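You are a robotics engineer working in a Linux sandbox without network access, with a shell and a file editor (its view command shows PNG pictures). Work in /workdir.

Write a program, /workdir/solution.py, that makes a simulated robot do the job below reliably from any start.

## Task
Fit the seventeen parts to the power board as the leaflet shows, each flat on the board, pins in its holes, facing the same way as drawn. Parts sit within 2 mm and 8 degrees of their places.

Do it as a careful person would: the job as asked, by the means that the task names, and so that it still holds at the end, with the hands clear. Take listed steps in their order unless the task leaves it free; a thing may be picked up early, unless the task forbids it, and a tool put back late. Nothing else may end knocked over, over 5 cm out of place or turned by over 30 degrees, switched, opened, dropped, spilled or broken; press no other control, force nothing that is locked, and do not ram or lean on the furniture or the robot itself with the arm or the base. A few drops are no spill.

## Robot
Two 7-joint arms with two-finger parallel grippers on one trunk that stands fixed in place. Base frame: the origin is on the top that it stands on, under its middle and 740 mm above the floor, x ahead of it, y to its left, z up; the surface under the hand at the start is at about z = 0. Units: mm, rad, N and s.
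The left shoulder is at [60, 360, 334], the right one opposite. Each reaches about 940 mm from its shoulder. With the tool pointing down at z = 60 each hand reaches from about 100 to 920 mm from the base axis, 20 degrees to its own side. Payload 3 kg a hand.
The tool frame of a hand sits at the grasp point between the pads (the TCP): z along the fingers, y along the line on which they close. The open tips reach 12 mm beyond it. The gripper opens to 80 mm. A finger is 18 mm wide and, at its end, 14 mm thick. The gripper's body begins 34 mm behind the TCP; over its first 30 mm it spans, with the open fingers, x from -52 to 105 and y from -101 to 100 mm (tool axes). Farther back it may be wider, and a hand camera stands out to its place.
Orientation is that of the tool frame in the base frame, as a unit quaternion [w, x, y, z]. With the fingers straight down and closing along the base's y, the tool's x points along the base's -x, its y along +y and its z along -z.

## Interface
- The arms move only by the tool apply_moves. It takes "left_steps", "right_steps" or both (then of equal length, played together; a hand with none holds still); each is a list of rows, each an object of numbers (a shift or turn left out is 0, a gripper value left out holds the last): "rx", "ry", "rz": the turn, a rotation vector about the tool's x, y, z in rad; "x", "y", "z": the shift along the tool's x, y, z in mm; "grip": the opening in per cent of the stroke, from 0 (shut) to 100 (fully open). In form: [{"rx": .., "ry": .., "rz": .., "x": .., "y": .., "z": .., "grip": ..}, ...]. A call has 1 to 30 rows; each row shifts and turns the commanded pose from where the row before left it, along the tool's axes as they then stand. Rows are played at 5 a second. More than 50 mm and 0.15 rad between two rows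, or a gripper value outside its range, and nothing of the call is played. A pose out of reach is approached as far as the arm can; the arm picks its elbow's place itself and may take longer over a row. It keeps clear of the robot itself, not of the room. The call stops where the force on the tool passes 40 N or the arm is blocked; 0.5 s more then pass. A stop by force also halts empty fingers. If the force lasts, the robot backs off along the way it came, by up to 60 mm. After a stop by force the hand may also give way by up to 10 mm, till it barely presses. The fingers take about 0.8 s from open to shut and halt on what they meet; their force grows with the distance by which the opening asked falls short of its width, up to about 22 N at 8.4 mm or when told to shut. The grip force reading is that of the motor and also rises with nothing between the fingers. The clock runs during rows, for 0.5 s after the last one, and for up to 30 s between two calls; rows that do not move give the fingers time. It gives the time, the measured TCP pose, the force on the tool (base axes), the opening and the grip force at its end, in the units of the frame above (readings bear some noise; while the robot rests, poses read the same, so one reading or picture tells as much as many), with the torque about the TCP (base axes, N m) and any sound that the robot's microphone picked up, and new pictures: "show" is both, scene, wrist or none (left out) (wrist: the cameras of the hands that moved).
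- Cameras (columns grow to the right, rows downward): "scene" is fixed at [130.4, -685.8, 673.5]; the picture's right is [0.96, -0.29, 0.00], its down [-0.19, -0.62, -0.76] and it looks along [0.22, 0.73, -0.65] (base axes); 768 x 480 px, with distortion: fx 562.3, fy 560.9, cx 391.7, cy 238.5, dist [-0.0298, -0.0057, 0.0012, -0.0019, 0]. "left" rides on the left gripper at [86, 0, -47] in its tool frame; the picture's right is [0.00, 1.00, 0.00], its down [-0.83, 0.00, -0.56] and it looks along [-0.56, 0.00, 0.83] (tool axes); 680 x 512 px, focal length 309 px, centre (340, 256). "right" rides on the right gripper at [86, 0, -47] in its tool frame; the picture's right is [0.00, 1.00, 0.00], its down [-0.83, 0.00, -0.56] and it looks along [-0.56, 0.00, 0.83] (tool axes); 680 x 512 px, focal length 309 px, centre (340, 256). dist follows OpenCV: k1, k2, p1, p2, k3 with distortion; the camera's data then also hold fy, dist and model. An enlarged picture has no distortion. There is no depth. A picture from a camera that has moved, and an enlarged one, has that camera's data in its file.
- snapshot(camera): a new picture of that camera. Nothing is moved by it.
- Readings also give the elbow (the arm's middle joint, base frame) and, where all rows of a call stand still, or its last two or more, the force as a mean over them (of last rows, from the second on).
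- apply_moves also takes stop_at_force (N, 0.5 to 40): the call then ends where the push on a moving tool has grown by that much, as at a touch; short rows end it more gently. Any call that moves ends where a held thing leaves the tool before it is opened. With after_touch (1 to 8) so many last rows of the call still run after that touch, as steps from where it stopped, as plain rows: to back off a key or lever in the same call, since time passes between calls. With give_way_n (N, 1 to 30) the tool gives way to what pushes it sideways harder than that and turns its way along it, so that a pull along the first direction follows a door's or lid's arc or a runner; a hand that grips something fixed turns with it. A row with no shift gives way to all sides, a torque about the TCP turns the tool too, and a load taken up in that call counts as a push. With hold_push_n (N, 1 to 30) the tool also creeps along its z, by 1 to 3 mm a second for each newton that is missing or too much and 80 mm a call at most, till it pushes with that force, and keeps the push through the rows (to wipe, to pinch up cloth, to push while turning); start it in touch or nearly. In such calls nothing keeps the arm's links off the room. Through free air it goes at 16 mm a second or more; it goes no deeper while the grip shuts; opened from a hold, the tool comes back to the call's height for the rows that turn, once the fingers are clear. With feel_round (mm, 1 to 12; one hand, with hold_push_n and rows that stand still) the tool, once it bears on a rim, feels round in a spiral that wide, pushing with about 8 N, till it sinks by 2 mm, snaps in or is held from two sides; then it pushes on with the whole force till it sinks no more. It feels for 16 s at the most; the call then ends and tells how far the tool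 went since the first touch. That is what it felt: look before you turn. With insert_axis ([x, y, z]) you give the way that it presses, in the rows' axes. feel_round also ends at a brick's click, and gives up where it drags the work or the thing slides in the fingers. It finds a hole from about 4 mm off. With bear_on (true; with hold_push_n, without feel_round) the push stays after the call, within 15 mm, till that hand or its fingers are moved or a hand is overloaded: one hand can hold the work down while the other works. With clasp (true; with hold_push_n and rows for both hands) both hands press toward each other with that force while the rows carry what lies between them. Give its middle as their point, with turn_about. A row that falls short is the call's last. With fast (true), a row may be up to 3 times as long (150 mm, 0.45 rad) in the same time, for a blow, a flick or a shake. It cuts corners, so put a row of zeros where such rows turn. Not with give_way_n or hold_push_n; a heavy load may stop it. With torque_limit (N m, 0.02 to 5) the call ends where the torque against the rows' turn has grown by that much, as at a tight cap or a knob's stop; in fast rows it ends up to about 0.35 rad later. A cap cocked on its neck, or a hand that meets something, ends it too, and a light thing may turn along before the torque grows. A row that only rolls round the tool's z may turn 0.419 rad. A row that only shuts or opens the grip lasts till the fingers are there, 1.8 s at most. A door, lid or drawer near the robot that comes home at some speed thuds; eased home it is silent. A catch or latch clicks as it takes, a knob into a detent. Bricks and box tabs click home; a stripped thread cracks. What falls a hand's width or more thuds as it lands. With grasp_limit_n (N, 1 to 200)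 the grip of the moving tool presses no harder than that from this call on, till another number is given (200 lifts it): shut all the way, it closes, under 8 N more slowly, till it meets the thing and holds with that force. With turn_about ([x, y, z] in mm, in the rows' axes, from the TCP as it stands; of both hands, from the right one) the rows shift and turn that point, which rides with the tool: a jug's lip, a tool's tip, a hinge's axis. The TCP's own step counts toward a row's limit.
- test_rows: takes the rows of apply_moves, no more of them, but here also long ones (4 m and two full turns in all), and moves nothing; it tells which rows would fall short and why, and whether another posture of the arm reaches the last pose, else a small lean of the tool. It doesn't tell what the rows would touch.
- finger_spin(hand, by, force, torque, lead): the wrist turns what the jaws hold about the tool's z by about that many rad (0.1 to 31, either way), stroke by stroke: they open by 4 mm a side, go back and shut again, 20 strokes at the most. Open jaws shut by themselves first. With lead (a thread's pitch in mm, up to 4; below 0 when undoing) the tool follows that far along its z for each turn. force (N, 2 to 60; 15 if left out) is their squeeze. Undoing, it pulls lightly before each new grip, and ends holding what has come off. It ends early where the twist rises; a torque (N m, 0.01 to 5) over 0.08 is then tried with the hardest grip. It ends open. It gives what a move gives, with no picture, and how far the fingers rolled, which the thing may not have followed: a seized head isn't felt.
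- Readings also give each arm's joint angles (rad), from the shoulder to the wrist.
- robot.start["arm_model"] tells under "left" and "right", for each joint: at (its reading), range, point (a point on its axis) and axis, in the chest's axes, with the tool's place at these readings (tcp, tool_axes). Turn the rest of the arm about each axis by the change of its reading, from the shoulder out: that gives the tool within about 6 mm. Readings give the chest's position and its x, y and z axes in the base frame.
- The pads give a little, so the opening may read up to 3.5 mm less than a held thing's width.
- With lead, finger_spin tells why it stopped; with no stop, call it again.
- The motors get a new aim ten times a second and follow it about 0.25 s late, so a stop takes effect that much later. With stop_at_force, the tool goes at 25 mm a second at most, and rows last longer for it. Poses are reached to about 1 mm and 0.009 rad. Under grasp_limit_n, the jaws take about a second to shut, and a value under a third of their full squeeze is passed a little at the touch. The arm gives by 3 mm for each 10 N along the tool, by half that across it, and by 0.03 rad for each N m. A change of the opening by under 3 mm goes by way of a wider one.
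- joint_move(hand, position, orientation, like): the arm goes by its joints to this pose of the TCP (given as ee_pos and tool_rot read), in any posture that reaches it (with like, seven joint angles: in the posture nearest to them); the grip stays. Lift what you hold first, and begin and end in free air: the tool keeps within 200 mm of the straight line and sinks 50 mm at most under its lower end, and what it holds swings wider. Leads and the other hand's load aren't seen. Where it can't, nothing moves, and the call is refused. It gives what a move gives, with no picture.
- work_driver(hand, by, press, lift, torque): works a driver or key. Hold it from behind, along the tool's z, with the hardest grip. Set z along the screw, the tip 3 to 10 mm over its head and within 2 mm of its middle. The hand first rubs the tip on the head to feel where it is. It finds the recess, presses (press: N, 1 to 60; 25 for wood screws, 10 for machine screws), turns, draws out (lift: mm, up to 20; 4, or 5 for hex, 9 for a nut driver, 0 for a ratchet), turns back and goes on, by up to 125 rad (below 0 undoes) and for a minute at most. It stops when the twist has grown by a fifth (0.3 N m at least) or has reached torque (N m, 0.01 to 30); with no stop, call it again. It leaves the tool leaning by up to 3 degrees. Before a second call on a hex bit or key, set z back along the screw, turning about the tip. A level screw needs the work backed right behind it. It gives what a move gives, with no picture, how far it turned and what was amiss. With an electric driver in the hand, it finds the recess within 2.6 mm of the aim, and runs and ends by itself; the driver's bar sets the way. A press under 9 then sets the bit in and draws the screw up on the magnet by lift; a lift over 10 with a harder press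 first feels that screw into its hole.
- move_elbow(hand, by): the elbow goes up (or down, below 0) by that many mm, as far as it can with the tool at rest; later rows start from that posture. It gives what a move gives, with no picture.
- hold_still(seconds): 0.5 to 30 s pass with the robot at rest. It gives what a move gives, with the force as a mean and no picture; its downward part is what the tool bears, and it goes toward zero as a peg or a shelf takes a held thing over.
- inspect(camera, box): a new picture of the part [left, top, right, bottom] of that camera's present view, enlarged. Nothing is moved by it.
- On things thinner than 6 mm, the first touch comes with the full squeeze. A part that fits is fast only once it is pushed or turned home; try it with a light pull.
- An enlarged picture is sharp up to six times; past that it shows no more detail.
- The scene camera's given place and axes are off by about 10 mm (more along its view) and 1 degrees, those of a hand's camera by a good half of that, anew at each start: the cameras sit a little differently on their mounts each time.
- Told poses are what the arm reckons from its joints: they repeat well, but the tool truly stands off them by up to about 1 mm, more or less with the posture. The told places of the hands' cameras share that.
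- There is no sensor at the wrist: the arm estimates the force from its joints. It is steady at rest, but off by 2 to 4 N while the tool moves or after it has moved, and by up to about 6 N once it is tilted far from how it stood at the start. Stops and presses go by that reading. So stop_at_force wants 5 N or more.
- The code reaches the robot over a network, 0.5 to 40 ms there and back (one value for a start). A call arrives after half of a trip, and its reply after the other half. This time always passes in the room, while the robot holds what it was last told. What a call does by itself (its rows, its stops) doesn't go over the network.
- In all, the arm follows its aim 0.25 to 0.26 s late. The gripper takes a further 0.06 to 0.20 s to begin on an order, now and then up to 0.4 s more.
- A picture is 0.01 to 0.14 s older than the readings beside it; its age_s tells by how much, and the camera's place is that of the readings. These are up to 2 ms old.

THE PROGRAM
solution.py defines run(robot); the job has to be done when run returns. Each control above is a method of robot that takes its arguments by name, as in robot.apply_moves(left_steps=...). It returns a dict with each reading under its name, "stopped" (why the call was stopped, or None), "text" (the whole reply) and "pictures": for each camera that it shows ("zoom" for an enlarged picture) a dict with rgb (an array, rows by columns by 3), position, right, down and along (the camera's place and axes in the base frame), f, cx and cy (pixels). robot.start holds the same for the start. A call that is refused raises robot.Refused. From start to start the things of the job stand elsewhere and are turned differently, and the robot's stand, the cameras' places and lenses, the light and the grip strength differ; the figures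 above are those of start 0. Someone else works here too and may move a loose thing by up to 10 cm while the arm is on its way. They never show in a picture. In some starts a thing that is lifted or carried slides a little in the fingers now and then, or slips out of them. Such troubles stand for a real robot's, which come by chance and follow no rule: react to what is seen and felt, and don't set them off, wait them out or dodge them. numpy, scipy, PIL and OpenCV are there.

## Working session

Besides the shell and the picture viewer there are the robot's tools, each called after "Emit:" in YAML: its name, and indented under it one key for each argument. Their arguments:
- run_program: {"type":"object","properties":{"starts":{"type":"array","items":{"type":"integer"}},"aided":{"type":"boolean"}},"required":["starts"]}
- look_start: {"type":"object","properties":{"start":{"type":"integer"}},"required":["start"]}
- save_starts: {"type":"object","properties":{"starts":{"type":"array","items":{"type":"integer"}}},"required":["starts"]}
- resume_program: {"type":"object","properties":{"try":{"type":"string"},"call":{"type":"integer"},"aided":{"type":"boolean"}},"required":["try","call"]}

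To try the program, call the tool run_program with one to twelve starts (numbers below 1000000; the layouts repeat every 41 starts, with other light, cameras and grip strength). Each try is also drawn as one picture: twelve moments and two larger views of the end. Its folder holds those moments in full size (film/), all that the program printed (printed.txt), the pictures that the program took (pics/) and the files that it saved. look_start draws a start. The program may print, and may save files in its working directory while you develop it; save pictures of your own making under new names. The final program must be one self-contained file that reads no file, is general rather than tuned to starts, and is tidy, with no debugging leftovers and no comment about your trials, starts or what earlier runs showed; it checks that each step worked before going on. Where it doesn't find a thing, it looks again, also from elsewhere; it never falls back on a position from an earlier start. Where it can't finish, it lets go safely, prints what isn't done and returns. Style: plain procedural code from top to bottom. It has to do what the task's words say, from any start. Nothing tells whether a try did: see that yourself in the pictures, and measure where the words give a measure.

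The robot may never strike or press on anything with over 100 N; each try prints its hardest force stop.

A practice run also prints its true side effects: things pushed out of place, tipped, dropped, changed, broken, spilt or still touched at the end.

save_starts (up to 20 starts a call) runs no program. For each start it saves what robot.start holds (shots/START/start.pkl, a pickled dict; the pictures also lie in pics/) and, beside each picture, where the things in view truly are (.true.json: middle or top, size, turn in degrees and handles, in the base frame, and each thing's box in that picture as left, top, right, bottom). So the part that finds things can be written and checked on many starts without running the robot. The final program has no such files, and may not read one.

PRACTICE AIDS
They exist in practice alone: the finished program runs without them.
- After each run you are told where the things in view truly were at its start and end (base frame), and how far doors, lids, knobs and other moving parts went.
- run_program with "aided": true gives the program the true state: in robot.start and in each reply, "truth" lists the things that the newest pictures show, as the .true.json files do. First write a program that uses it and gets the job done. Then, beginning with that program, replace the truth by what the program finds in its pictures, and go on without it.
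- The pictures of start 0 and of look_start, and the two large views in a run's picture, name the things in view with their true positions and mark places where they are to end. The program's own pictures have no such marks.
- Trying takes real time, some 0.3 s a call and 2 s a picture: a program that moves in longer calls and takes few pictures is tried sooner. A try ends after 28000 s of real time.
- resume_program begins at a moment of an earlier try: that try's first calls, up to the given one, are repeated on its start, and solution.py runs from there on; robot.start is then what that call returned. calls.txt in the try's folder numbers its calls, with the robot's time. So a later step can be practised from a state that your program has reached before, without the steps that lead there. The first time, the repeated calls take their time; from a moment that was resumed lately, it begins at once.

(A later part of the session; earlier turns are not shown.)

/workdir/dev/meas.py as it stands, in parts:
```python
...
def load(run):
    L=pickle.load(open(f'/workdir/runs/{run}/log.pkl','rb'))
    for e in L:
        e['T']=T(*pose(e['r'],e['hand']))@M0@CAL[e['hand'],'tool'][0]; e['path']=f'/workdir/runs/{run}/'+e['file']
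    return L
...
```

```bash
cd /workdir; cat dev/cal2.py dev/meas.py dev/mont.py; cat solution.py; ls runs/005_start0 | head -100 | tr '\n' ' '
```

```text
import pickle,numpy as np,cv2,sys
sys.path.insert(0,'dev')
from base import *
from scipy.optimize import least_squares
np.set_printoptions(suppress=True,precision=2,linewidth=160)
PINS=dict(buzzer=[(-5,0),(5,0)],white=[(-8,0),(8,0)],red=[(-4,0),(4,0)],terminal=[(-7.5,0),(7.5,0)],relay=[(0,-11),(-3.75,11),(3.75,11)],choke=[(-7.5,-5),(7.5,-5),(-7.5,5),(7.5,5)],film=[(0,-11),(0,11)],transformer=[(-12,-9),(12,-9),(-6,9),(6,9)],can=[(0,-5),(0,5)],sink=[(-12.5,0),(12.5,0)])
PL=[('buzzer',58,0),('white',95,-29),('red',95,-58),('terminal',-92,-52),('terminal',-54,-52),('terminal',-16,-52),('relay',-92,-3),('relay',-54,-3),('relay',-16,-3),('choke',22,-3),('film',22,-48),('film',54,-48),('transformer',22,46),('can',97,9),('can',75,49),('sink',-88,48),('sink',-34,48)]
HOLES=np.array([(x+a,y+b,0) for k,x,y in PL for a,b in PINS[k]],float)
def T(p,R):
    M=np.eye(4);M[:3,:3]=R;M[:3,3]=p;return M
def ex(v): return T(v[:3],Rot.from_rotvec(v[3:6]).as_matrix())
def lg(M): return np.r_[M[:3,3],np.degrees(Rot.from_matrix(M[:3,:3]).as_rotvec())]
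def ap(M,P): return P@M[:3,:3].T+M[:3,3]
inv=np.linalg.inv
def camT(c): return T(c['position'],Rot.from_matrix(np.array([c['right'],c['down'],c['along']]).T).as_matrix())
def pr(c,C,P):
    q=ap(inv(C),P);return q[...,:2]/q[...,2:]*c['f']+[c['cx']-.5,c['cy']-.5]
def find(g,c,C,B,rad):
    res=.25;n=int((rad+3.2)/res);yy,xx=np.mgrid[-n:n+1,-n:n+1]*res
    k=int(3.2/res);r=np.hypot(*np.mgrid[-k:k+1,-k:k+1])*res
    out={}
    for i,h in enumerate(HOLES):
        uv=pr(c,C,ap(B,np.stack([xx,yy,0*xx],-1)+h)).astype(np.float32)
        if uv.min()<0 or uv[...,0].max()>679 or uv[...,1].max()>511: continue
        px=np.linalg.norm(uv[n,n+1]-uv[n,n])
        Tm=cv2.GaussianBlur(np.where(r<1.1,0,np.where(r<2.3,1,0.25)).astype(np.float32),(0,0),max(.5,.7/px))
        m=cv2.matchTemplate(cv2.remap(g,uv[...,0],uv[...,1],cv2.INTER_CUBIC),Tm,cv2.TM_CCOEFF_NORMED)
        out[i]=m
    return out,res
def peak(m):
    y,x=np.unravel_index(m[1:-1,1:-1].argmax(),m[1:-1,1:-1].shape);y+=1;x+=1
    dx=.5*(m[y,x-1]-m[y,x+1])/(m[y,x-1]-2*m[y,x]+m[y,x+1]);dy=.5*(m[y-1,x]-m[y+1,x])/(m[y-1,x]-2*m[y,x]+m[y+1,x])
    return np.array([x+dx,y+dy])-m.shape[0]//2,m[y,x]
if __name__=='__main__':
  P=np.load('/tmp/P.npy');idx=np.linalg.norm(P[:,None]-HOLES[None,:,:2],axis=2).argmin(1)
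  H,_=cv2.findHomography(P,HOLES[idx,:2]);print(np.abs(cv2.perspectiveTransform(P[None],H)[0]-HOLES[idx,:2]).max())
  D='runs/005_start0/'
  L=pickle.load(open(D+'log.pkl','rb'))
  M0=T([86,0,-48],Rot.from_euler('xyz',[-34.2,0,90],degrees=True).as_matrix())
  OUT={}
  for h in ('left','right'):
    obs=[]
    for e in L:
        if e['tag']!='board' or e['hand']!=h: continue
        c=e['cam'];g=cv2.imread(D+e['file'])[:,:,2].astype(np.float32);C=camT(c)
        B=T([312,72,25],rz(-90))
        ms,res=find(g,c,C,B,20)
        d,s=peak(sum(cv2.dilate(m,np.ones((7,7))) for m in ms.values()))
        B=B@T([*(d*res),0],np.eye(3))
        for rad in (3,1.5):
            ms,res=find(g,c,C,B,rad)
            pk={i:peak(m) for i,m in ms.items()};ii=[i for i in pk if pk[i][1]>.7]
            uv=np.array([pr(c,C,ap(B,HOLES[i]+[*(pk[i][0]*res),0])) for i in ii])
            r=least_squares(lambda v:(pr(c,C,ap(B@ex(v),HOLES[ii]))-uv).ravel(),np.zeros(6),loss='soft_l1',f_scale=.3)
            B=B@ex(r.x)
        print(h,len(ii),r.fun.std(),lg(B))
        obs.append((c,C,T(*pose(e['r'],h)),ii,uv,inv(C)@B))
    for mode in ('cam','tool'):
      for sc in (0,1):
        def f(v): return np.concatenate([(pr(c,(C if mode=='cam' else E@M0)@ex(v[:6]),ap(T([312,72,25],rz(-90))@ex(v[6:12]),HOLES[ii]*(1+sc*v[12])))-uv).ravel() for c,C,E,ii,uv,_ in obs])
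        r=least_squares(f,np.zeros(13))
        print(mode,r.fun.std().round(3),lg(ex(r.x[:6])),lg(T([312,72,25],rz(-90))@ex(r.x[6:])),r.x[12])
        if sc==0:
            OUT[h,mode]=(ex(r.x[:6]),T([312,72,25],rz(-90))@ex(r.x[6:]))
            for c,C,E,ii,uv,CB in obs: print('     ',lg((C if mode=='cam' else E@M0)@ex(r.x[:6])@CB))
  pickle.dump(OUT,open('dev/cal_start0.pkl','wb'))
import pickle,cv2,numpy as np,sys,json
sys.path.insert(0,'/workdir/dev')
from cal2 import *
CAL=pickle.load(open('/workdir/dev/cal_start0.pkl','rb'))
M0=T([86,0,-48],Rot.from_euler('xyz',[-34.2,0,90],degrees=True).as_matrix())
def load(run):
    L=pickle.load(open(f'/workdir/runs/{run}/log.pkl','rb'))
    for e in L:
        e['T']=T(*pose(e['r'],e['hand']))@M0@CAL[e['hand'],'tool'][0]; e['path']=f'/workdir/runs/{run}/'+e['file']
    return L
def loadj(path,h):
    c=json.load(open(path));return dict(cam=c,T=T([0,0,-.8],np.eye(3))@camT(c)@CAL[h,'cam'][0])
def ray(e,uv):
    c=e['cam'];d=e['T'][:3,:3]@[(uv[0]-c['cx'])/c['f'],(uv[1]-c['cy'])/c['f'],1];return e['T'][:3,3],d/np.linalg.norm(d)
def tri(*rs):
    A=sum(np.eye(3)-np.outer(d,d) for p,d in rs);b=sum((np.eye(3)-np.outer(d,d))@p for p,d in rs);X=np.linalg.solve(A,b)
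    return X,np.array([np.linalg.norm(np.cross(X-p,d)) for p,d in rs])
def onz(e,uv,z):
    p,d=ray(e,uv);return p+d*(z-p[2])/d[2]
B=CAL['left','tool'][1]
def inb(X): return ap(inv(B),X)
import sys,cv2,numpy as np
def mont(fs,out,cols=2,scale=1,rot=False,label=True):
    ims=[]
    for f in fs:
        im=cv2.imread(f) if isinstance(f,str) else f.copy()
        if rot: im=im[::-1,::-1].copy()
        if scale!=1: im=cv2.resize(im,None,fx=scale,fy=scale,interpolation=cv2.INTER_AREA if scale<1 else cv2.INTER_CUBIC)
        if label and isinstance(f,str): cv2.putText(im,f.split('/')[-1][:-4],(4,14),0,0.5,(0,255,255),1)
        ims.append(im)
    h=max(i.shape[0] for i in ims);w=max(i.shape[1] for i in ims)
    rows=(len(ims)+cols-1)//cols
    M=np.zeros((rows*h,cols*w,3),np.uint8)
    for k,i in enumerate(ims): M[k//cols*h:k//cols*h+i.shape[0],k%cols*w:k%cols*w+i.shape[1]]=i
    cv2.imwrite(out,M)
if __name__=='__main__':
    mont(sys.argv[4:],'/tmp/m.png',int(sys.argv[1]),float(sys.argv[2]),int(sys.argv[3]))
import numpy as np, cv2, pickle, time
from scipy.spatial.transform import Rotation as Rot
S={}
def pose(r,h):
    q=r[h+'_tool_rot']
    return np.array(r[h+'_ee_pos'],float),Rot.from_quat([q[1],q[2],q[3],q[0]]).as_matrix()
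def rows_to(p0,R0,p1,R1,step=45,turn=0.14,grip=None):
    rv=Rot.from_matrix(R0.T@R1).as_rotvec()
    n=int(max(1,np.ceil(np.linalg.norm(p1-p0)/step),np.ceil(np.linalg.norm(rv)/turn)))
    rows=[];R=R0
    for i in range(n):
        d=R.T@(p1-p0)/n
        row=dict(zip(('x','y','z','rx','ry','rz'),map(float,[*d,*(rv/n)])))
        if grip is not None: row['grip']=grip
        rows.append(row); R=R@Rot.from_rotvec(rv/n).as_matrix()
    return rows
def go(robot,h,p1,R1,step=45,grip=None,**kw):
    p0,R0=pose(S['r'],h)
    rows=rows_to(p0,R0,np.array(p1,float),R1,step=step,grip=grip)
    for i in range(0,len(rows),30):
        S['r']=robot.apply_moves(**{h+'_steps':rows[i:i+30]},**kw)
        if S['r']['stopped']: print('STOP',S['r']['text']); break
    p,R=pose(S['r'],h)
    print('go',h,np.round(p1,1),'err',np.round(p-p1,2),np.round(Rot.from_matrix(R1.T@R).as_rotvec(),4),S['r']['clock'],S['r'][h+'_contact_force'])
    return S['r']
DOWN=np.array([[-1,0,0],[0,1,0],[0,0,-1.]])
def rz(a): return Rot.from_euler('z',a,degrees=True).as_matrix()
def ry(a): return Rot.from_euler('y',a,degrees=True).as_matrix()
def rx(a): return Rot.from_euler('x',a,degrees=True).as_matrix()
def campose(c,yaw=0,tilt=34):
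    R=rz(yaw)@DOWN@ry(tilt)
    return np.array(c,float)-R@np.array([86,0,-47.]),R
def proj(c,P):
    d=np.atleast_2d(P)-np.array(c['position'])
    z=d@np.array(c['along'])
    return np.stack([c['cx']+c['f']*(d@np.array(c['right']))/z,c['cy']+c['f']*(d@np.array(c['down']))/z],1),z
def told(h):
    p,R=pose(S['r'],h)
    return dict(position=p+R@[86,0,-47],right=R[:,1],down=R@[-.8275,0,-.5615],along=R@[-.5615,0,.8275],f=308.7,cx=340,cy=256)
def zoom(robot,h,P,size):
    (uv,),(z,)=proj(told(h),P)
    w=max(680/6,308.7*size/z*680/512)/2; hh=w*512/680
    u=np.clip(uv[0],w,680-w);v=np.clip(uv[1],hh,512-hh)
    r=robot.inspect(camera=h,box=[float(u-w),float(v-hh),float(u+w),float(v+hh)])
    return r['pictures']['zoom']
LOG=[]
def keep(tag,h,c):
    c=dict(c); n=len(LOG)
    cv2.imwrite(f'v{n:03d}_{tag}.png',c.pop('rgb')[:,:,::-1])
    LOG.append(dict(tag=tag,hand=h,cam=c,file=f'v{n:03d}_{tag}.png',r={k:v for k,v in S['r'].items() if k not in('pictures','text')}))
    pickle.dump(LOG,open('log.pkl','wb'))
def lookat(P,dist,yaw,tilt):
    R=rz(yaw)@DOWN@ry(tilt)
    c=np.array(P,float)-dist*(R@[-.5615,0,.8275])
    return c-R@np.array([86,0,-47.]),R
AIM={}
def note(r): return [l for l in r['text'].split('\n') if not l.startswith(('left','right','chest','clock','stops so'))]
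def mv(robot,h,p1,R1=None,step=45,grip=None,wait=0,say='',**kw):
    p0,R0=AIM.get(h) or pose(S['r'],h)
    if R1 is None: R1=R0
    p1=np.array(p1 if p1 is not None else p0,float)
    rows=rows_to(p0,R0,p1,R1,step=step,grip=grip)+[{'x':0}]*wait
    t0=time.time();c0=S['r']['clock']
    S['r']=r=robot.apply_moves(**{h+'_steps':rows},**kw)
    p,R=pose(r,h)
    AIM[h]=(p,R) if r['stopped'] or 'hold_push_n' in kw else (p1,R1)
    if say: print(say,'err',np.round(p-p1,1),'z',p[2],np.degrees(Rot.from_matrix(R1.T@R).as_rotvec()).round(1),'F',r[h+'_contact_force'],'w',r[h+'_grip_width'],r[h+'_grip_force'],'t',round(r['clock']-c0,1),round(time.time()-t0,1),[n[:260] for n in note(r)])
    return r
def run(robot):
    S['r']=robot.start
    mv(robot,'right',[350,-400,330],DOWN)
    h='left'
    mv(robot,h,[321,476,100],rz(-9)@DOWN,grip=60)
    mv(robot,h,[321,476,28],step=20,say='down')
    mv(robot,h,None,grip=0,say='shut')
    mv(robot,h,None,grip=60,say='open')
    mv(robot,h,[321,476,70])
    mv(robot,h,[321,476,70],rz(81)@DOWN)
    mv(robot,h,[321,476,30],step=20,say='down')
    keep('tr',h,zoom(robot,h,[321,476,18],55))
    r=mv(robot,h,None,grip=0,say='shut')
    z0=r[h+'_ee_pos'][2]
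    mv(robot,h,[321,476,100],say='lift')
    B=np.array([314.76,70.61,24.37]);RB=rz(-89.72)
    G=B+RB@[22,46,z0];R=rz(0.28)@DOWN
    mv(robot,h,G+[0,0,45],R)
    mv(robot,h,G+[0,0,10],R,say='hover',wait=1)
    keep('tr',h,zoom(robot,h,G+[0,0,-5],70))
    print('pins touch at',G[2])
    for o in (4,3,2.5,2,1.5,1,.5,0):
        mv(robot,h,G+[0,o,3],R,step=5,wait=1,say=f'over {o}')
        r=mv(robot,h,G+[0,o,-8],R,step=1,stop_at_force=8,say='   press')
        if r[h+'_ee_pos'][2]<G[2]-2.5: break
        mv(robot,h,G+[0,o,3],R,step=5)
    keep('tr',h,zoom(robot,h,G+[0,0,-15],70))
    for f in (12,20):
        mv(robot,h,None,wait=8,hold_push_n=f,say=f'push {f}')
    keep('tr',h,zoom(robot,h,G+[0,0,-15],70))
    p=pose(S['r'],h)[0]
    mv(robot,h,p+[0,0,6],step=.7,stop_at_force=6,say='pull')
    mv(robot,h,p,step=1,say='back')
    mv(robot,h,None,grip=52,say='open')
    mv(robot,h,p+[0,0,70]); keep('tr',h,zoom(robot,h,G+[0,0,-15],70))
    mv(robot,h,[350,400,330],DOWN)
    h='right'
    B=np.array([314.9,69.81,24.0]);RB=rz(-90.27)
    mv(robot,h,[368,-327,100],rz(51)@DOWN,grip=50)
    mv(robot,h,[368,-327,23],step=20,say='down')
    r=mv(robot,h,None,grip=0,say='shut');z0=r[h+'_ee_pos'][2]
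    mv(robot,h,[368,-327,110])
    G=B+RB@[22,-3,z0];R=rz(89.73)@DOWN
    mv(robot,h,G+[0,0,60],R)
    mv(robot,h,G+[2,1,2],R,step=15,say='hover',wait=1)
    keep('ch',h,zoom(robot,h,G+[0,0,-10],60))
    print('pins touch at',G[2])
    mv(robot,h,None,wait=10,hold_push_n=12,feel_round=4,say='feel')
    keep('ch',h,zoom(robot,h,G+[0,0,-10],60))
    mv(robot,h,None,grip=30,say='open')
    mv(robot,h,G+[0,0,70],R)
    mv(robot,h,[350,-212,120],rz(14)@DOWN,grip=40)
    mv(robot,h,[419,-212,120])
    mv(robot,h,[419,-212,19],step=20,say='down')
    r=mv(robot,h,None,grip=0,say='shut');z0=r[h+'_ee_pos'][2]
    mv(robot,h,[419,-212,120]);mv(robot,h,[350,-212,120])
    G=B+RB@[58,0,z0];R=rz(-.27)@DOWN
    mv(robot,h,G+[0,0,70],R)
    mv(robot,h,G+[0,0,10],R,say='hover',wait=1)
    keep('bz',h,zoom(robot,h,G+[0,0,-5],50))
    print('pins touch at',G[2])
    for o in (3,2.5,2,1.5,1,.5,0):
        mv(robot,h,G+[0,-o,3],R,step=5,wait=1,say=f'over {o}')
        r=mv(robot,h,G+[0,-o,-8],R,step=1,stop_at_force=8,say='   press')
        if r[h+'_ee_pos'][2]<G[2]-2.5: break
        mv(robot,h,G+[0,-o,3],R,step=5)
    keep('bz',h,zoom(robot,h,G+[0,0,-15],50))
    mv(robot,h,None,grip=28,say='open')
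    mv(robot,h,G+[0,0,70],R)
    r=robot.snapshot(camera='scene')
    print([(t['name'],t['centre'],t['yaw'],t['tilt'],t['foot_top_z']) for t in r['truth'] if t['name'] in('transformer','ring choke','round buzzer')])
    print('.'*3000)
calls.txt film film.png log.pkl pics printed.txt solution.py v000_board.png v001_boardz.png v002_boardz.png v003_boardz.png v004_boardz.png v005_boardz.png v006_boardz.png v007_board.png v008_board.png v009_board.png v010_board.png v011_hs1.png v012_tr.png v013_rl2.png v014_tb2.png v015_hs1.png v016_tr.png v017_rl2.png v018_tb2.png v019_hs1.png v020_tr.png v021_rl2.png v022_tb2.png v023_hs1.png v024_tr.png v025_rl2.png v026_tb2.png v027_rl1.png v028_tb3.png v029_ws.png v030_rl1.png v031_tb3.png v032_ws.png v033_rl1.png v034_tb3.png v035_ws.png v036_rl1.png v037_tb3.png v038_ws.png v039_board.png v040_board.png v041_board.png v042_board.png v043_board.png v044_can2.png v045_ch.png v046_bz.png v047_can2.png v048_ch.png v049_bz.png v050_can2.png v051_ch.png v052_bz.png v053_can2.png v054_ch.png v055_bz.png v056_can1.png v057_fc.png v058_rs.png v059_can1.png v060_fc.png v061_rs.png v062_can1.png v063_fc.png v064_rs.png v065_can1.png v066_fc.png v067_rs.png 
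```

View /workdir/start0/pics/000_scene.png

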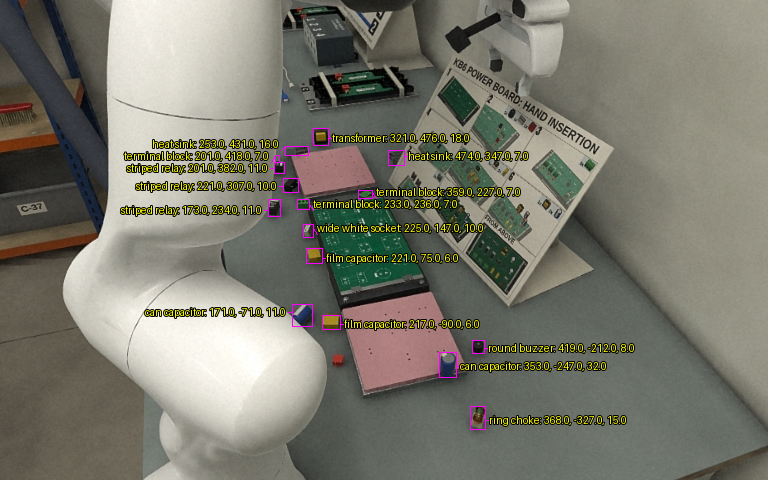

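```bash
cd /workdir; python3 dev/mont.py 4 0.5 1 runs/005_start0/v0*_hs1.png runs/005_start0/v0*_tr.png runs/005_start0/v0*_tb2.png runs/005_start0/v0*_ws.png; cp /tmp/m.png /tmp/m1.png; python3 dev/mont.py 4 0.5 1 runs/005_start0/v0*_can2.png runs/005_start0/v0*_ch.png runs/005_start0/v0*_bz.png runs/005_start0/v0*_fc.png; cp /tmp/m.png /tmp/m2.png;  python3 dev/mont.py 4 0.5 1 runs/005_start0/v0*_rl1.png runs/005_start0/v0*_rs.png runs/005_start0/v0*_tb3.png runs/005_start0/v0*_can1.png; cp /tmp/m.png /tmp/m3.png
```

```text
(no output)
```

View /tmp/m1.png

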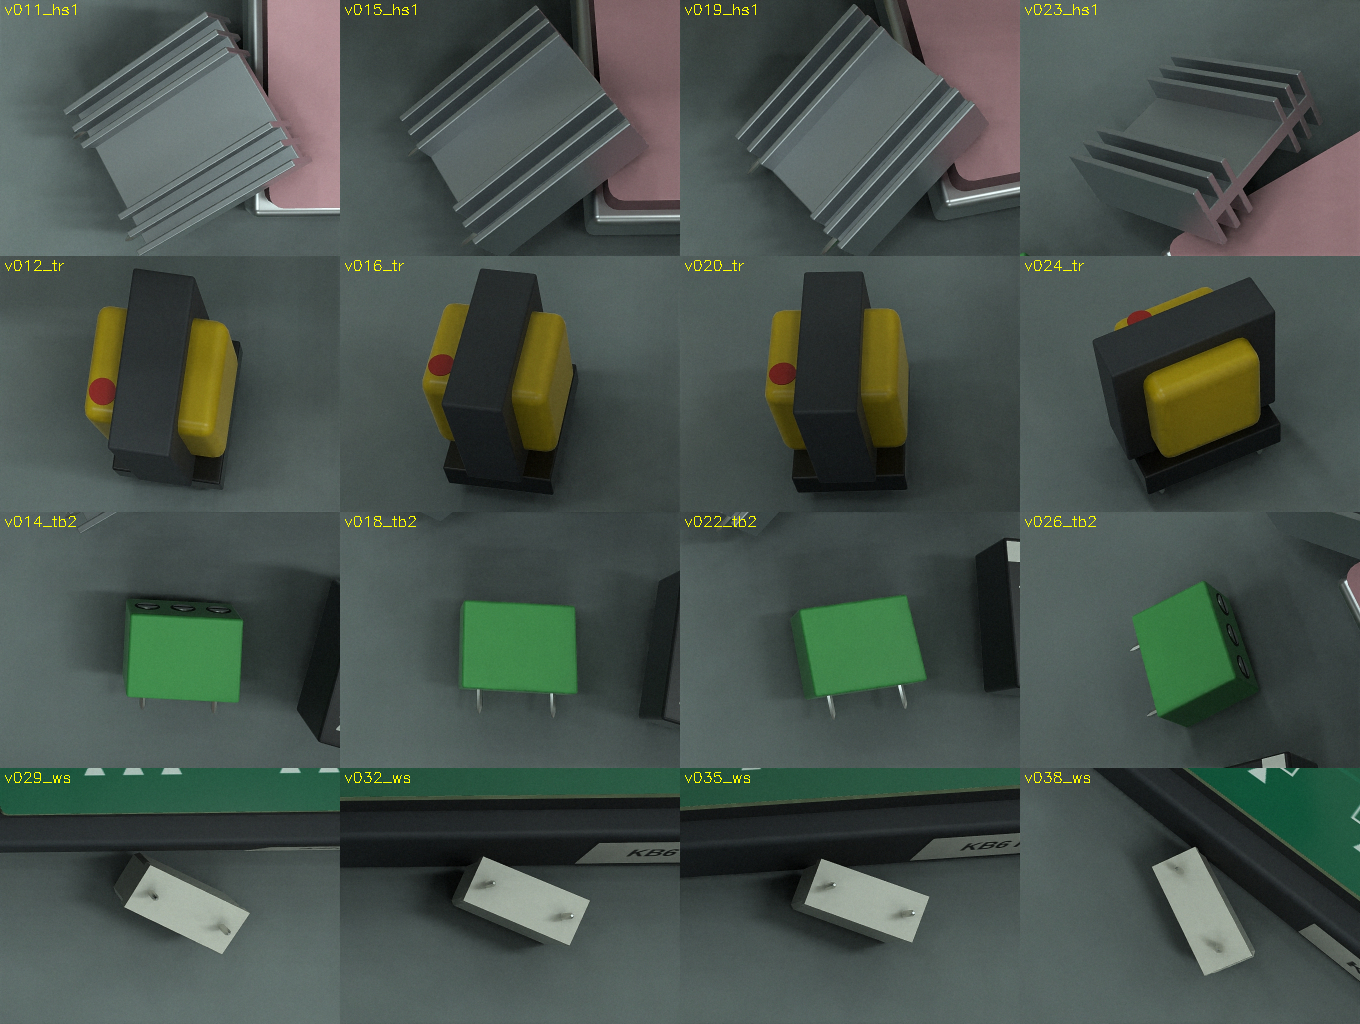

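View /tmp/m2.png

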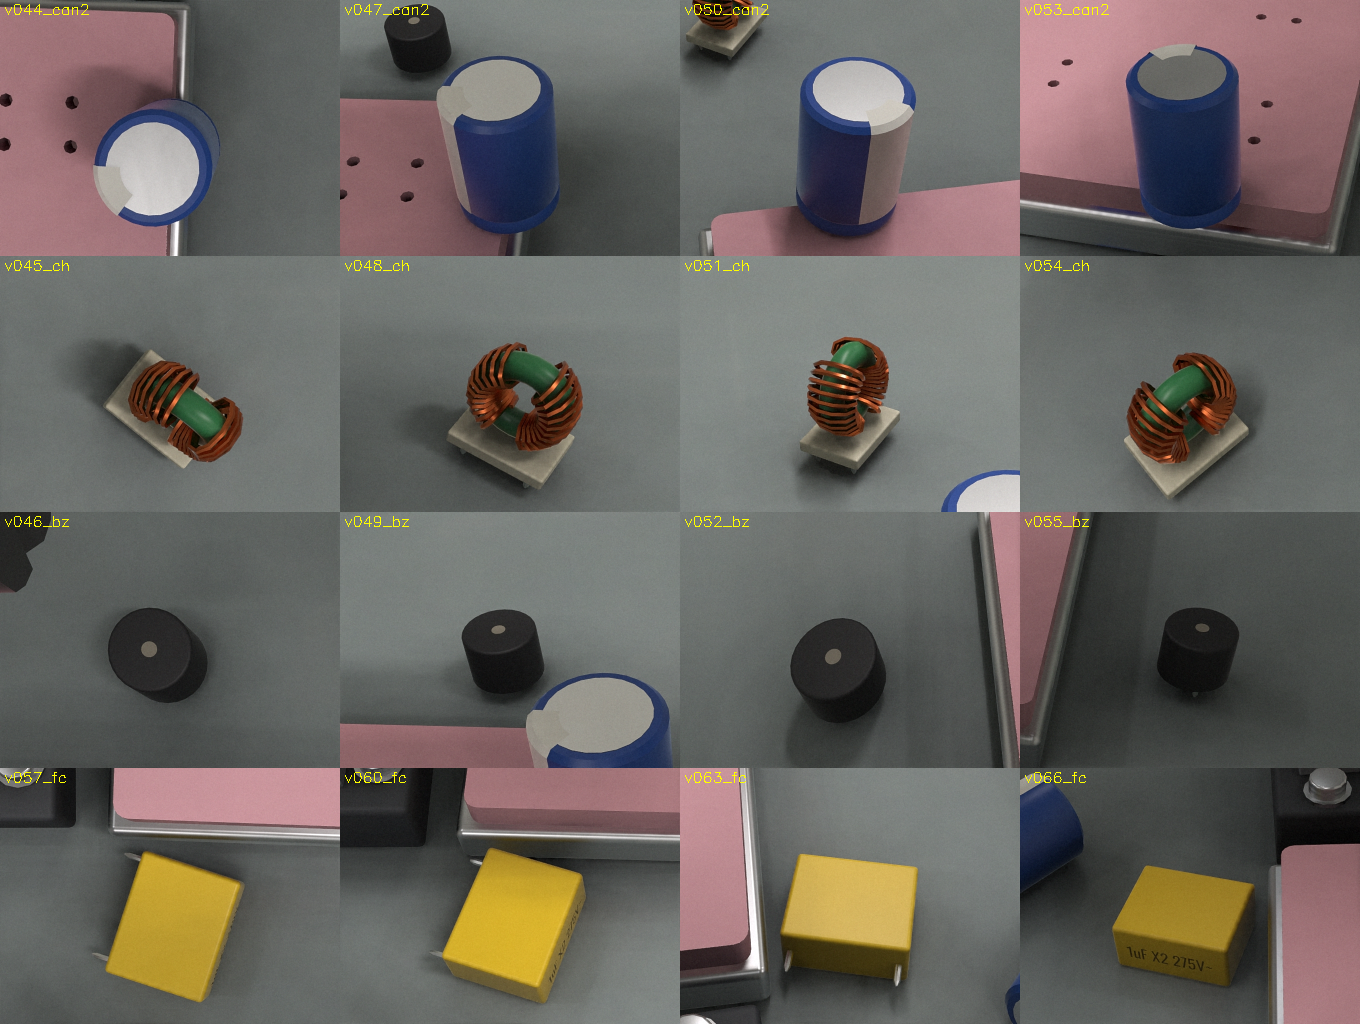

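View /tmp/m3.png

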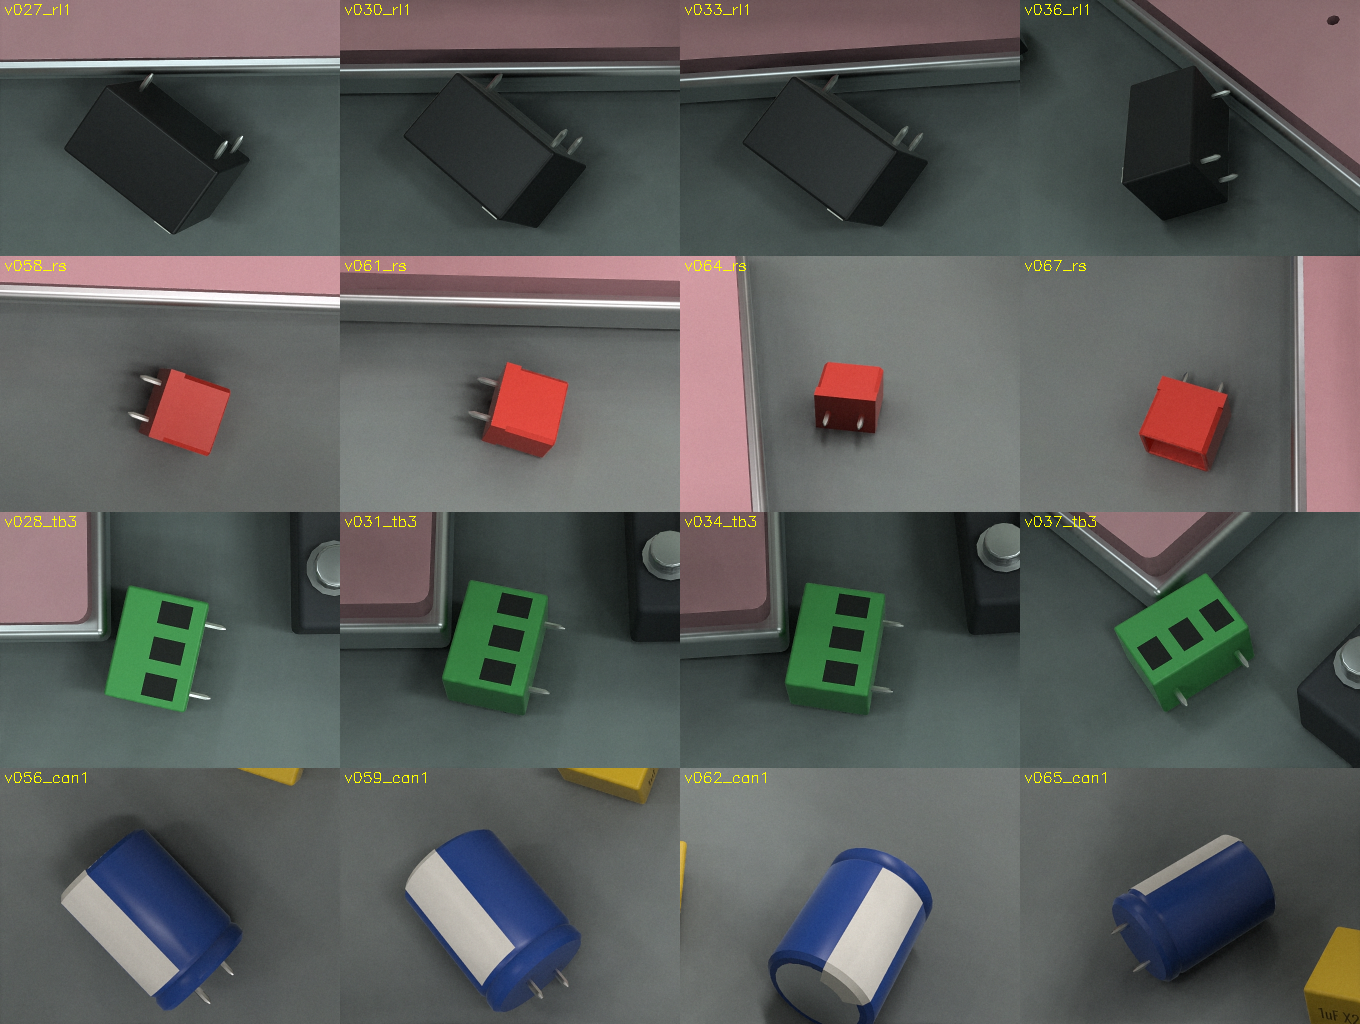

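```bash
cd /workdir; python3 dev/mont.py 4 0.45 0 $(for i in 0 1 2 3 4 5 6 7 8 9 10 11; do ls shots/$i/pics/*scene.png; done); ls shots/0 shots/0/pics; python3 - <<'E'
import json,glob
for s in range(12):
    T={}
    for f in glob.glob(f'shots/{s}/pics/*.true.json'):
        j=json.load(open(f))
        j=j if isinstance(j,list) else j.get('things',j)
        for t in j: T[(t['name'],tuple(t.get('centre',t.get('top',()))))]=t
    print(s,len(T),[(k,v.get('yaw'),v.get('size')) for k,v in T.items() if not any(w in k[0] for w in('sink','terminal','relay','capac','socket','choke','buzzer','transformer'))])
print(t)
E
```

```text
shots/0:
pics
start.pkl

shots/0/pics:
000_left.json
000_left.png
000_left.true.json
000_right.json
000_right.png
000_right.true.json
000_scene.json
000_scene.png
000_scene.true.json
0 16 []
1 16 []
2 16 []
3 16 []
4 16 []
5 16 []
6 16 []
7 16 []
8 16 []
9 16 []
10 16 []
11 16 []
{'name': 'wide white socket', 'centre': [393.0, -755.0, 9.0], 'size': [22.0, 10.0, 17.0], 'yaw': 81.0, 'tilt': 180, 'foot_top_z': [0.0, 18.0]}
```

View /tmp/m.png

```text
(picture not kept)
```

```bash
cd /workdir; python3 - <<'E'
import pickle,numpy as np,json
np.set_printoptions(suppress=True,precision=2,linewidth=170)
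for s in range(12):
    r=pickle.load(open(f'shots/{s}/start.pkl','rb'))
    print(s,[ (np.round(r[h+'_ee_pos']).tolist(),np.round(r[h+'_joint angles'],1).tolist()) for h in('left','right')],np.round(r['pictures']['scene']['position']))
print(r.keys(), r['pictures']['left'].keys())
E
cat runs/006_start4/printed.txt | cut -c1-260 | head -40
```

```text
0 [([413.0, 486.0, 352.0], [-0.3, -0.6, 0.0, 2.6, 0.0, 1.1, -0.3]), ([558.0, 51.0, 320.0], [0.6, 0.3, 0.1, 1.7, -0.0, 1.1, 0.7])] [ 130. -686.  674.]
1 [([465.0, 312.0, 317.0], [0.1, -0.4, 0.1, 2.5, 0.0, 1.0, 0.1]), ([577.0, -151.0, 342.0], [0.3, 0.0, 0.1, 2.0, -0.0, 1.1, 0.4])] [ -78.  141. 1028.]
2 [([522.0, 350.0, 307.0], [0.0, -0.2, 0.0, 2.4, 0.0, 1.0, 0.0]), ([673.0, -180.0, 287.0], [0.2, 0.3, 0.1, 1.8, -0.0, 1.1, 0.3])] [  73.  -63. 1052.]
3 [([560.0, 190.0, 337.0], [0.2, -0.1, 0.1, 2.1, 0.0, 1.1, 0.3]), ([525.0, -211.0, 274.0], [0.2, -0.1, 0.1, 2.4, 0.0, 0.9, 0.3])] [  42.   -5. 1042.]
4 [([558.0, -43.0, 346.0], [0.6, 0.3, 0.1, 1.7, -0.0, 1.2, 0.7]), ([422.0, -522.0, 293.0], [-0.4, -0.4, 0.0, 2.6, 0.0, 0.9, -0.4])] [-108.  339.  915.]
5 [([625.0, 251.0, 282.0], [0.1, 0.1, 0.1, 2.0, -0.0, 1.0, 0.2]), ([582.0, -243.0, 244.0], [0.1, 0.1, 0.1, 2.2, -0.0, 0.8, 0.2])] [ 79. 688. 760.]
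6 [([538.0, 339.0, 281.0], [0.0, -0.1, 0.0, 2.4, 0.0, 0.9, 0.0]), ([538.0, -157.0, 299.0], [0.3, -0.1, 0.1, 2.2, 0.0, 1.0, 0.4])] [ -38.  -19. 1014.]
7 [([517.0, 357.0, 254.0], [-0.0, -0.2, 0.0, 2.5, 0.0, 0.8, 0.0]), ([542.0, -132.0, 345.0], [0.3, -0.1, 0.1, 2.1, 0.0, 1.1, 0.4])] [  15.   17. 1064.]
8 [([544.0, 394.0, 245.0], [-0.1, -0.1, 0.0, 2.4, 0.0, 0.8, -0.1]), ([546.0, -122.0, 279.0], [0.4, 0.0, 0.1, 2.2, -0.0, 0.9, 0.5])] [ -12.  -88. 1062.]
9 [([561.0, 199.0, 328.0], [0.2, -0.1, 0.1, 2.2, 0.0, 1.0, 0.3]), ([608.0, -204.0, 334.0], [0.2, 0.1, 0.1, 2.0, -0.0, 1.1, 0.3])] [-93.   0. 878.]
10 [([497.0, 451.0, 247.0], [-0.2, -0.2, -0.0, 2.5, -0.0, 0.8, -0.2]), ([570.0, -44.0, 338.0], [0.5, 0.2, 0.1, 1.9, -0.0, 1.1, 0.6])] [ -79.    0. 1042.]
11 [([553.0, -84.0, 275.0], [0.2, 0.5, 0.7, 1.7, -0.3, 1.1, 0.9]), ([68.0, -780.0, 293.0], [-1.5, -0.3, -0.0, 2.5, -0.0, 0.9, -1.5])] [-60. 274. 690.]
dict_keys(['stopped', 'text', 'clock', 'left_ee_pos', 'left_tool_rot', 'left_contact_force', 'left_moment', 'left_grip_width', 'left_grip_force', 'left_joint angles', 'left_elbow', 'right_ee_pos', 'right_tool_rot', 'right_contact_force', 'right_moment', 'right_grip_width', 'right_grip_force', 'right_joint angles', 'right_elbow', 'chest position', 'chest axes', 'pictures', 'arm_model']) dict_keys(['position', 'right', 'down', 'along', 'f', 'cx', 'cy', 'age_s', 'rgb'])
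1798036670.1156564
  rows {'z': -30} 3 [0.618, 0.257, 0.073, 1.463, -0.019, 1.422, 0.689] [557.8, -42.4, 436.4] [0.0, 0.001, 1.0, 0.0] None 1.2 1.0 []
jm left [-0.6, -0.3, 0, 2.0, 0, 1.44, 0] [0.513, 0.183, 0.01, 1.538, -0.005, 1.419, 0.592] [443.9 622.7 485.6] [597.0, 51.9, 447.5] stopped (left hand): the force on the tool passed its limit at 40 N (the readings are from after the stop); the commanded pose i
  rows {'z': -30} 3 [-0.442, -0.504, 0.021, 2.442, 0.005, 1.199, -0.426] [422.3, -521.5, 383.3] [0.001, 0.0, 1.0, -0.003] None 1.1 1.0 ['stops so far: 1, the hardest at 40 N']
jm right [-0.6, -0.3, 0, 2.0, 0, 1.44, 0] [-0.588, -0.3, -0.009, 2.0, -0.007, 1.44, 0.007] [ 443.9 -622.7  485.6] [443.7, -622.9, 485.6] None 1.4 1.2 ['stops so far: 1, the hardest at 40 N']
jm left [0.8, 0, 0, 2.3, 0, 0.84, 0.8] [0.648, 0.002, 0.154, 2.299, -0.003, 0.84, 0.805] [416.8  -7.4 248.7] [416.5, -8.0, 248.1] None 2.0 2.7 ['stops so far: 1, the hardest at 40 N']
  rows {'z': 0} 1 [0.648, 0.002, 0.152, 2.299, -0.002, 0.841, 0.803] [416.9, -7.7, 248.5] [0.0, -0.001, 1.0, 0.0] None 0.7 0.7 ['stops so far: 1, the hardest at 40 N']
  rows {'z': 0} 1 [0.648, 0.002, 0.152, 2.299, -0.002, 0.841, 0.803] [416.9, -7.7, 248.4] [0.0, -0.001, 1.0, 0.0] None 0.7 0.5 ['stops so far: 1, the hardest at 40 N']
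  rows {'z': 0} 1 [0.648, 0.002, 0.152, 2.299, -0.002, 0.841, 0.803] [416.9, -7.7, 248.4] [0.0, -0.001, 1.0, 0.0] None 0.8 0.5 ['stops so far: 1, the hardest at 40 N']
  rows {'x': 0.3} 1 [0.648, 0.002, 0.152, 2.299, -0.002, 0.841, 0.803] [416.9, -7.7, 248.4] [0.0, -0.001, 1.0, 0.0] None 0.7 0.5 ['stops so far: 1, the hardest at 40 N']
  rows {'x': 0.3} 1 [0.648, 0.002, 0.152, 2.299, -0.002, 0.841, 0.803] [416.9, -7.7, 248.4] [0.0, -0.001, 1.0, 0.0] None 0.7 0.7 ['stops so far: 1, the hardest at 40 N']
  rows {'x': 0.3} 1 [0.649, -0.002, 0.154, 2.302, -0.002, 0.841, 0.805] [415.4, -7.4, 248.7] [0.001, -0.001, 1.0, 0.0] None 0.7 1.4 ['stops so far: 1, the hardest at 40 N']
  rows {'x': -0.3} 1 [0.649, -0.002, 0.154, 2.302, -0.002, 0.841, 0.805] [415.5, -7.4, 248.6] [0.0, -0.001, 1.0, 0.0] None 0.8 0.7 ['stops so far: 1, the hardest at 40 N']
  rows {'x': -0.3} 1 [0.648, 0.0, 0.152, 2.302, -0.002, 0.841, 0.801] [416.4, -7.0, 248.4] [0.0, -0.001, 1.0, 0.0] None 0.7 0.7 ['stops so far: 1, the hardest at 40 N']
  rows {'x': -0.3} 1 [0.648, 0.002, 0.154, 2.299, -0.002, 0.841, 0.803] [416.8, -7.6, 248.2] [0.0, -0.001, 1.0, 0.0] None 0.7 0.5 ['stops so far: 1, the hardest at 40 N']
  rows {'z': 30} 3 [0.646, 0.173, 0.152, 2.354, -0.045, 0.616, 0.834] [416.7, -7.3, 158.3] [0.0, -0.001, 1.0, 0.0] None 1.1 0.9 ['stops so far: 1, the hardest at 40 N']
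  rows {'z': 0} 1 [0.646, 0.173, 0.152, 2.356, -0.047, 0.616, 0.834] [416.6, -7.2, 158.4] [0.0, -0.001, 1.0, 0.0] None 0.8 0.6 ['stops so far: 1, the hardest at 40 N']
  rows {'z': -30} 3 [0.635, 0.0, 0.166, 2.3, -0.002, 0.841, 0.803] [416.3, -7.4, 248.5] [0.001, -0.001, 1.0, 0.0] None 1.1 1.0 ['stops so far: 1, the hardest at 40 N']
jm left [0.8, 0, 0, 2.3, 0, 0.84, -3.2] [0.593, 0.0, 0.208, 2.302, -0.002, 0.838, -3.197] [416.8  -7.4 248.7] [416.3, -7.5, 248.3] None 6.1 5.6 ['stops so far: 1, the hardest at 40 N']
jm left [-0.3, -1.1, 1.5, 2.7, 1.2, 1.2, 0] [-0.291, -1.03, 1.496, 2.705, 1.161, 1.138, 0.019] [246.1  56.1 147.8] [246.0, 56.0, 147.8] None 5.0 5.1 ['stops so far: 1, the hardest at 40 N']
  rows {'z': 0} 5 [-0.291, -1.03, 1.496, 2.705, 1.161, 1.14, 0.019] [246.0, 55.9, 148.0] [-0.006, 0.109, 0.993, 0.045] None 1.5 1.9 ['stops so far: 1, the hardest at 40 N']
  rows {'z': 20} 3 [-0.408, -1.012, 1.719, 2.7, 1.33, 1.026, -0.049] [245.9, 61.5, 88.1] [-0.007, 0.109, 0.993, 0.046] None 1.2 0.9 ['stops so far: 1, the hardest at 40 N']
  rows {'z': -20} 3 [-0.288, -1.026, 1.492, 2.709, 1.159, 1.134, 0.019] [246.0, 56.5, 148.5] [-0.006, 0.109, 0.993, 0.044] None 1.1 1.0 ['stops so far: 1, the hardest at 40 N']
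jm left [1.4, -1.1, -1.5, 2.7, -1.2, 1.2, 0] [1.393, -1.028, -1.496, 2.705, -1.159, 1.138, -0.021] [415.2 332.  147.8] [415.2, 332.0, 147.5] None 5.6 4.3 ['stops so far: 1, the hardest at 40 N']
  rows {'z': 20} 3 [1.508, -1.011, -1.717, 2.702, -1.328, 1.025, 0.049] [409.8, 329.3, 88.1] [-0.03, 0.425, 0.904, -0.036] None 1.1 2.1 ['stops so far: 1, the hardest at 40 N']
  rows {'z': -20} 3 [1.391, -1.023, -1.494, 2.707, -1.155, 1.131, -0.021] [415.1, 331.1, 148.0] [-0.029, 0.426, 0.904, -0.035] None 1.1 1.2 ['stops so far: 1, the hardest at 40 N']
jm left [0.8, 0, 0, 2.0, 0, 1.14, 0.8] [0.888, 0.003, -0.087, 1.997, -0.003, 1.143, 0.801] [446.2 -37.7 358.3] [446.4, -38.0, 357.9] None 3.3 2.8 ['stops so far: 1, the hardest at 40 N']
{'stopped': None, 'text': 'every row is in reach', 'every row is in reach': '', 'truth': [{'name': 'heat sink', 'centre': [98.0, 132.0, 7.0], 'size': [35.0, 14.0, 42.0], 'yaw': 145.0, 'tilt': 90, 'foot_top_z': [0.0, 14.0]}, {'name': 'heat sink', 'centre': [282
{'stopped': None, 'text': 'every row is in reach', 'every row is in reach': '', 'truth': [{'name': 'heat sink', 'centre': [98.0, 132.0, 7.0], 'size': [35.0, 14.0, 42.0], 'yaw': 145.0, 'tilt': 90, 'foot_top_z': [0.0, 14.0]}, {'name': 'heat sink', 'centre': [282
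go left [189.3  29.8 301.3] err [-0.67 -0.65  0.03] [-0.0071  0.001  -0.0018] 47.5 [0.2, -1.0, 1.2]
go left [151.7 110.5 301.3] err [0.03 0.52 0.13] [ 0.001  -0.0041 -0.0007] 48.8 [-0.7, -1.5, 0.0]
1798036724.2289438
```

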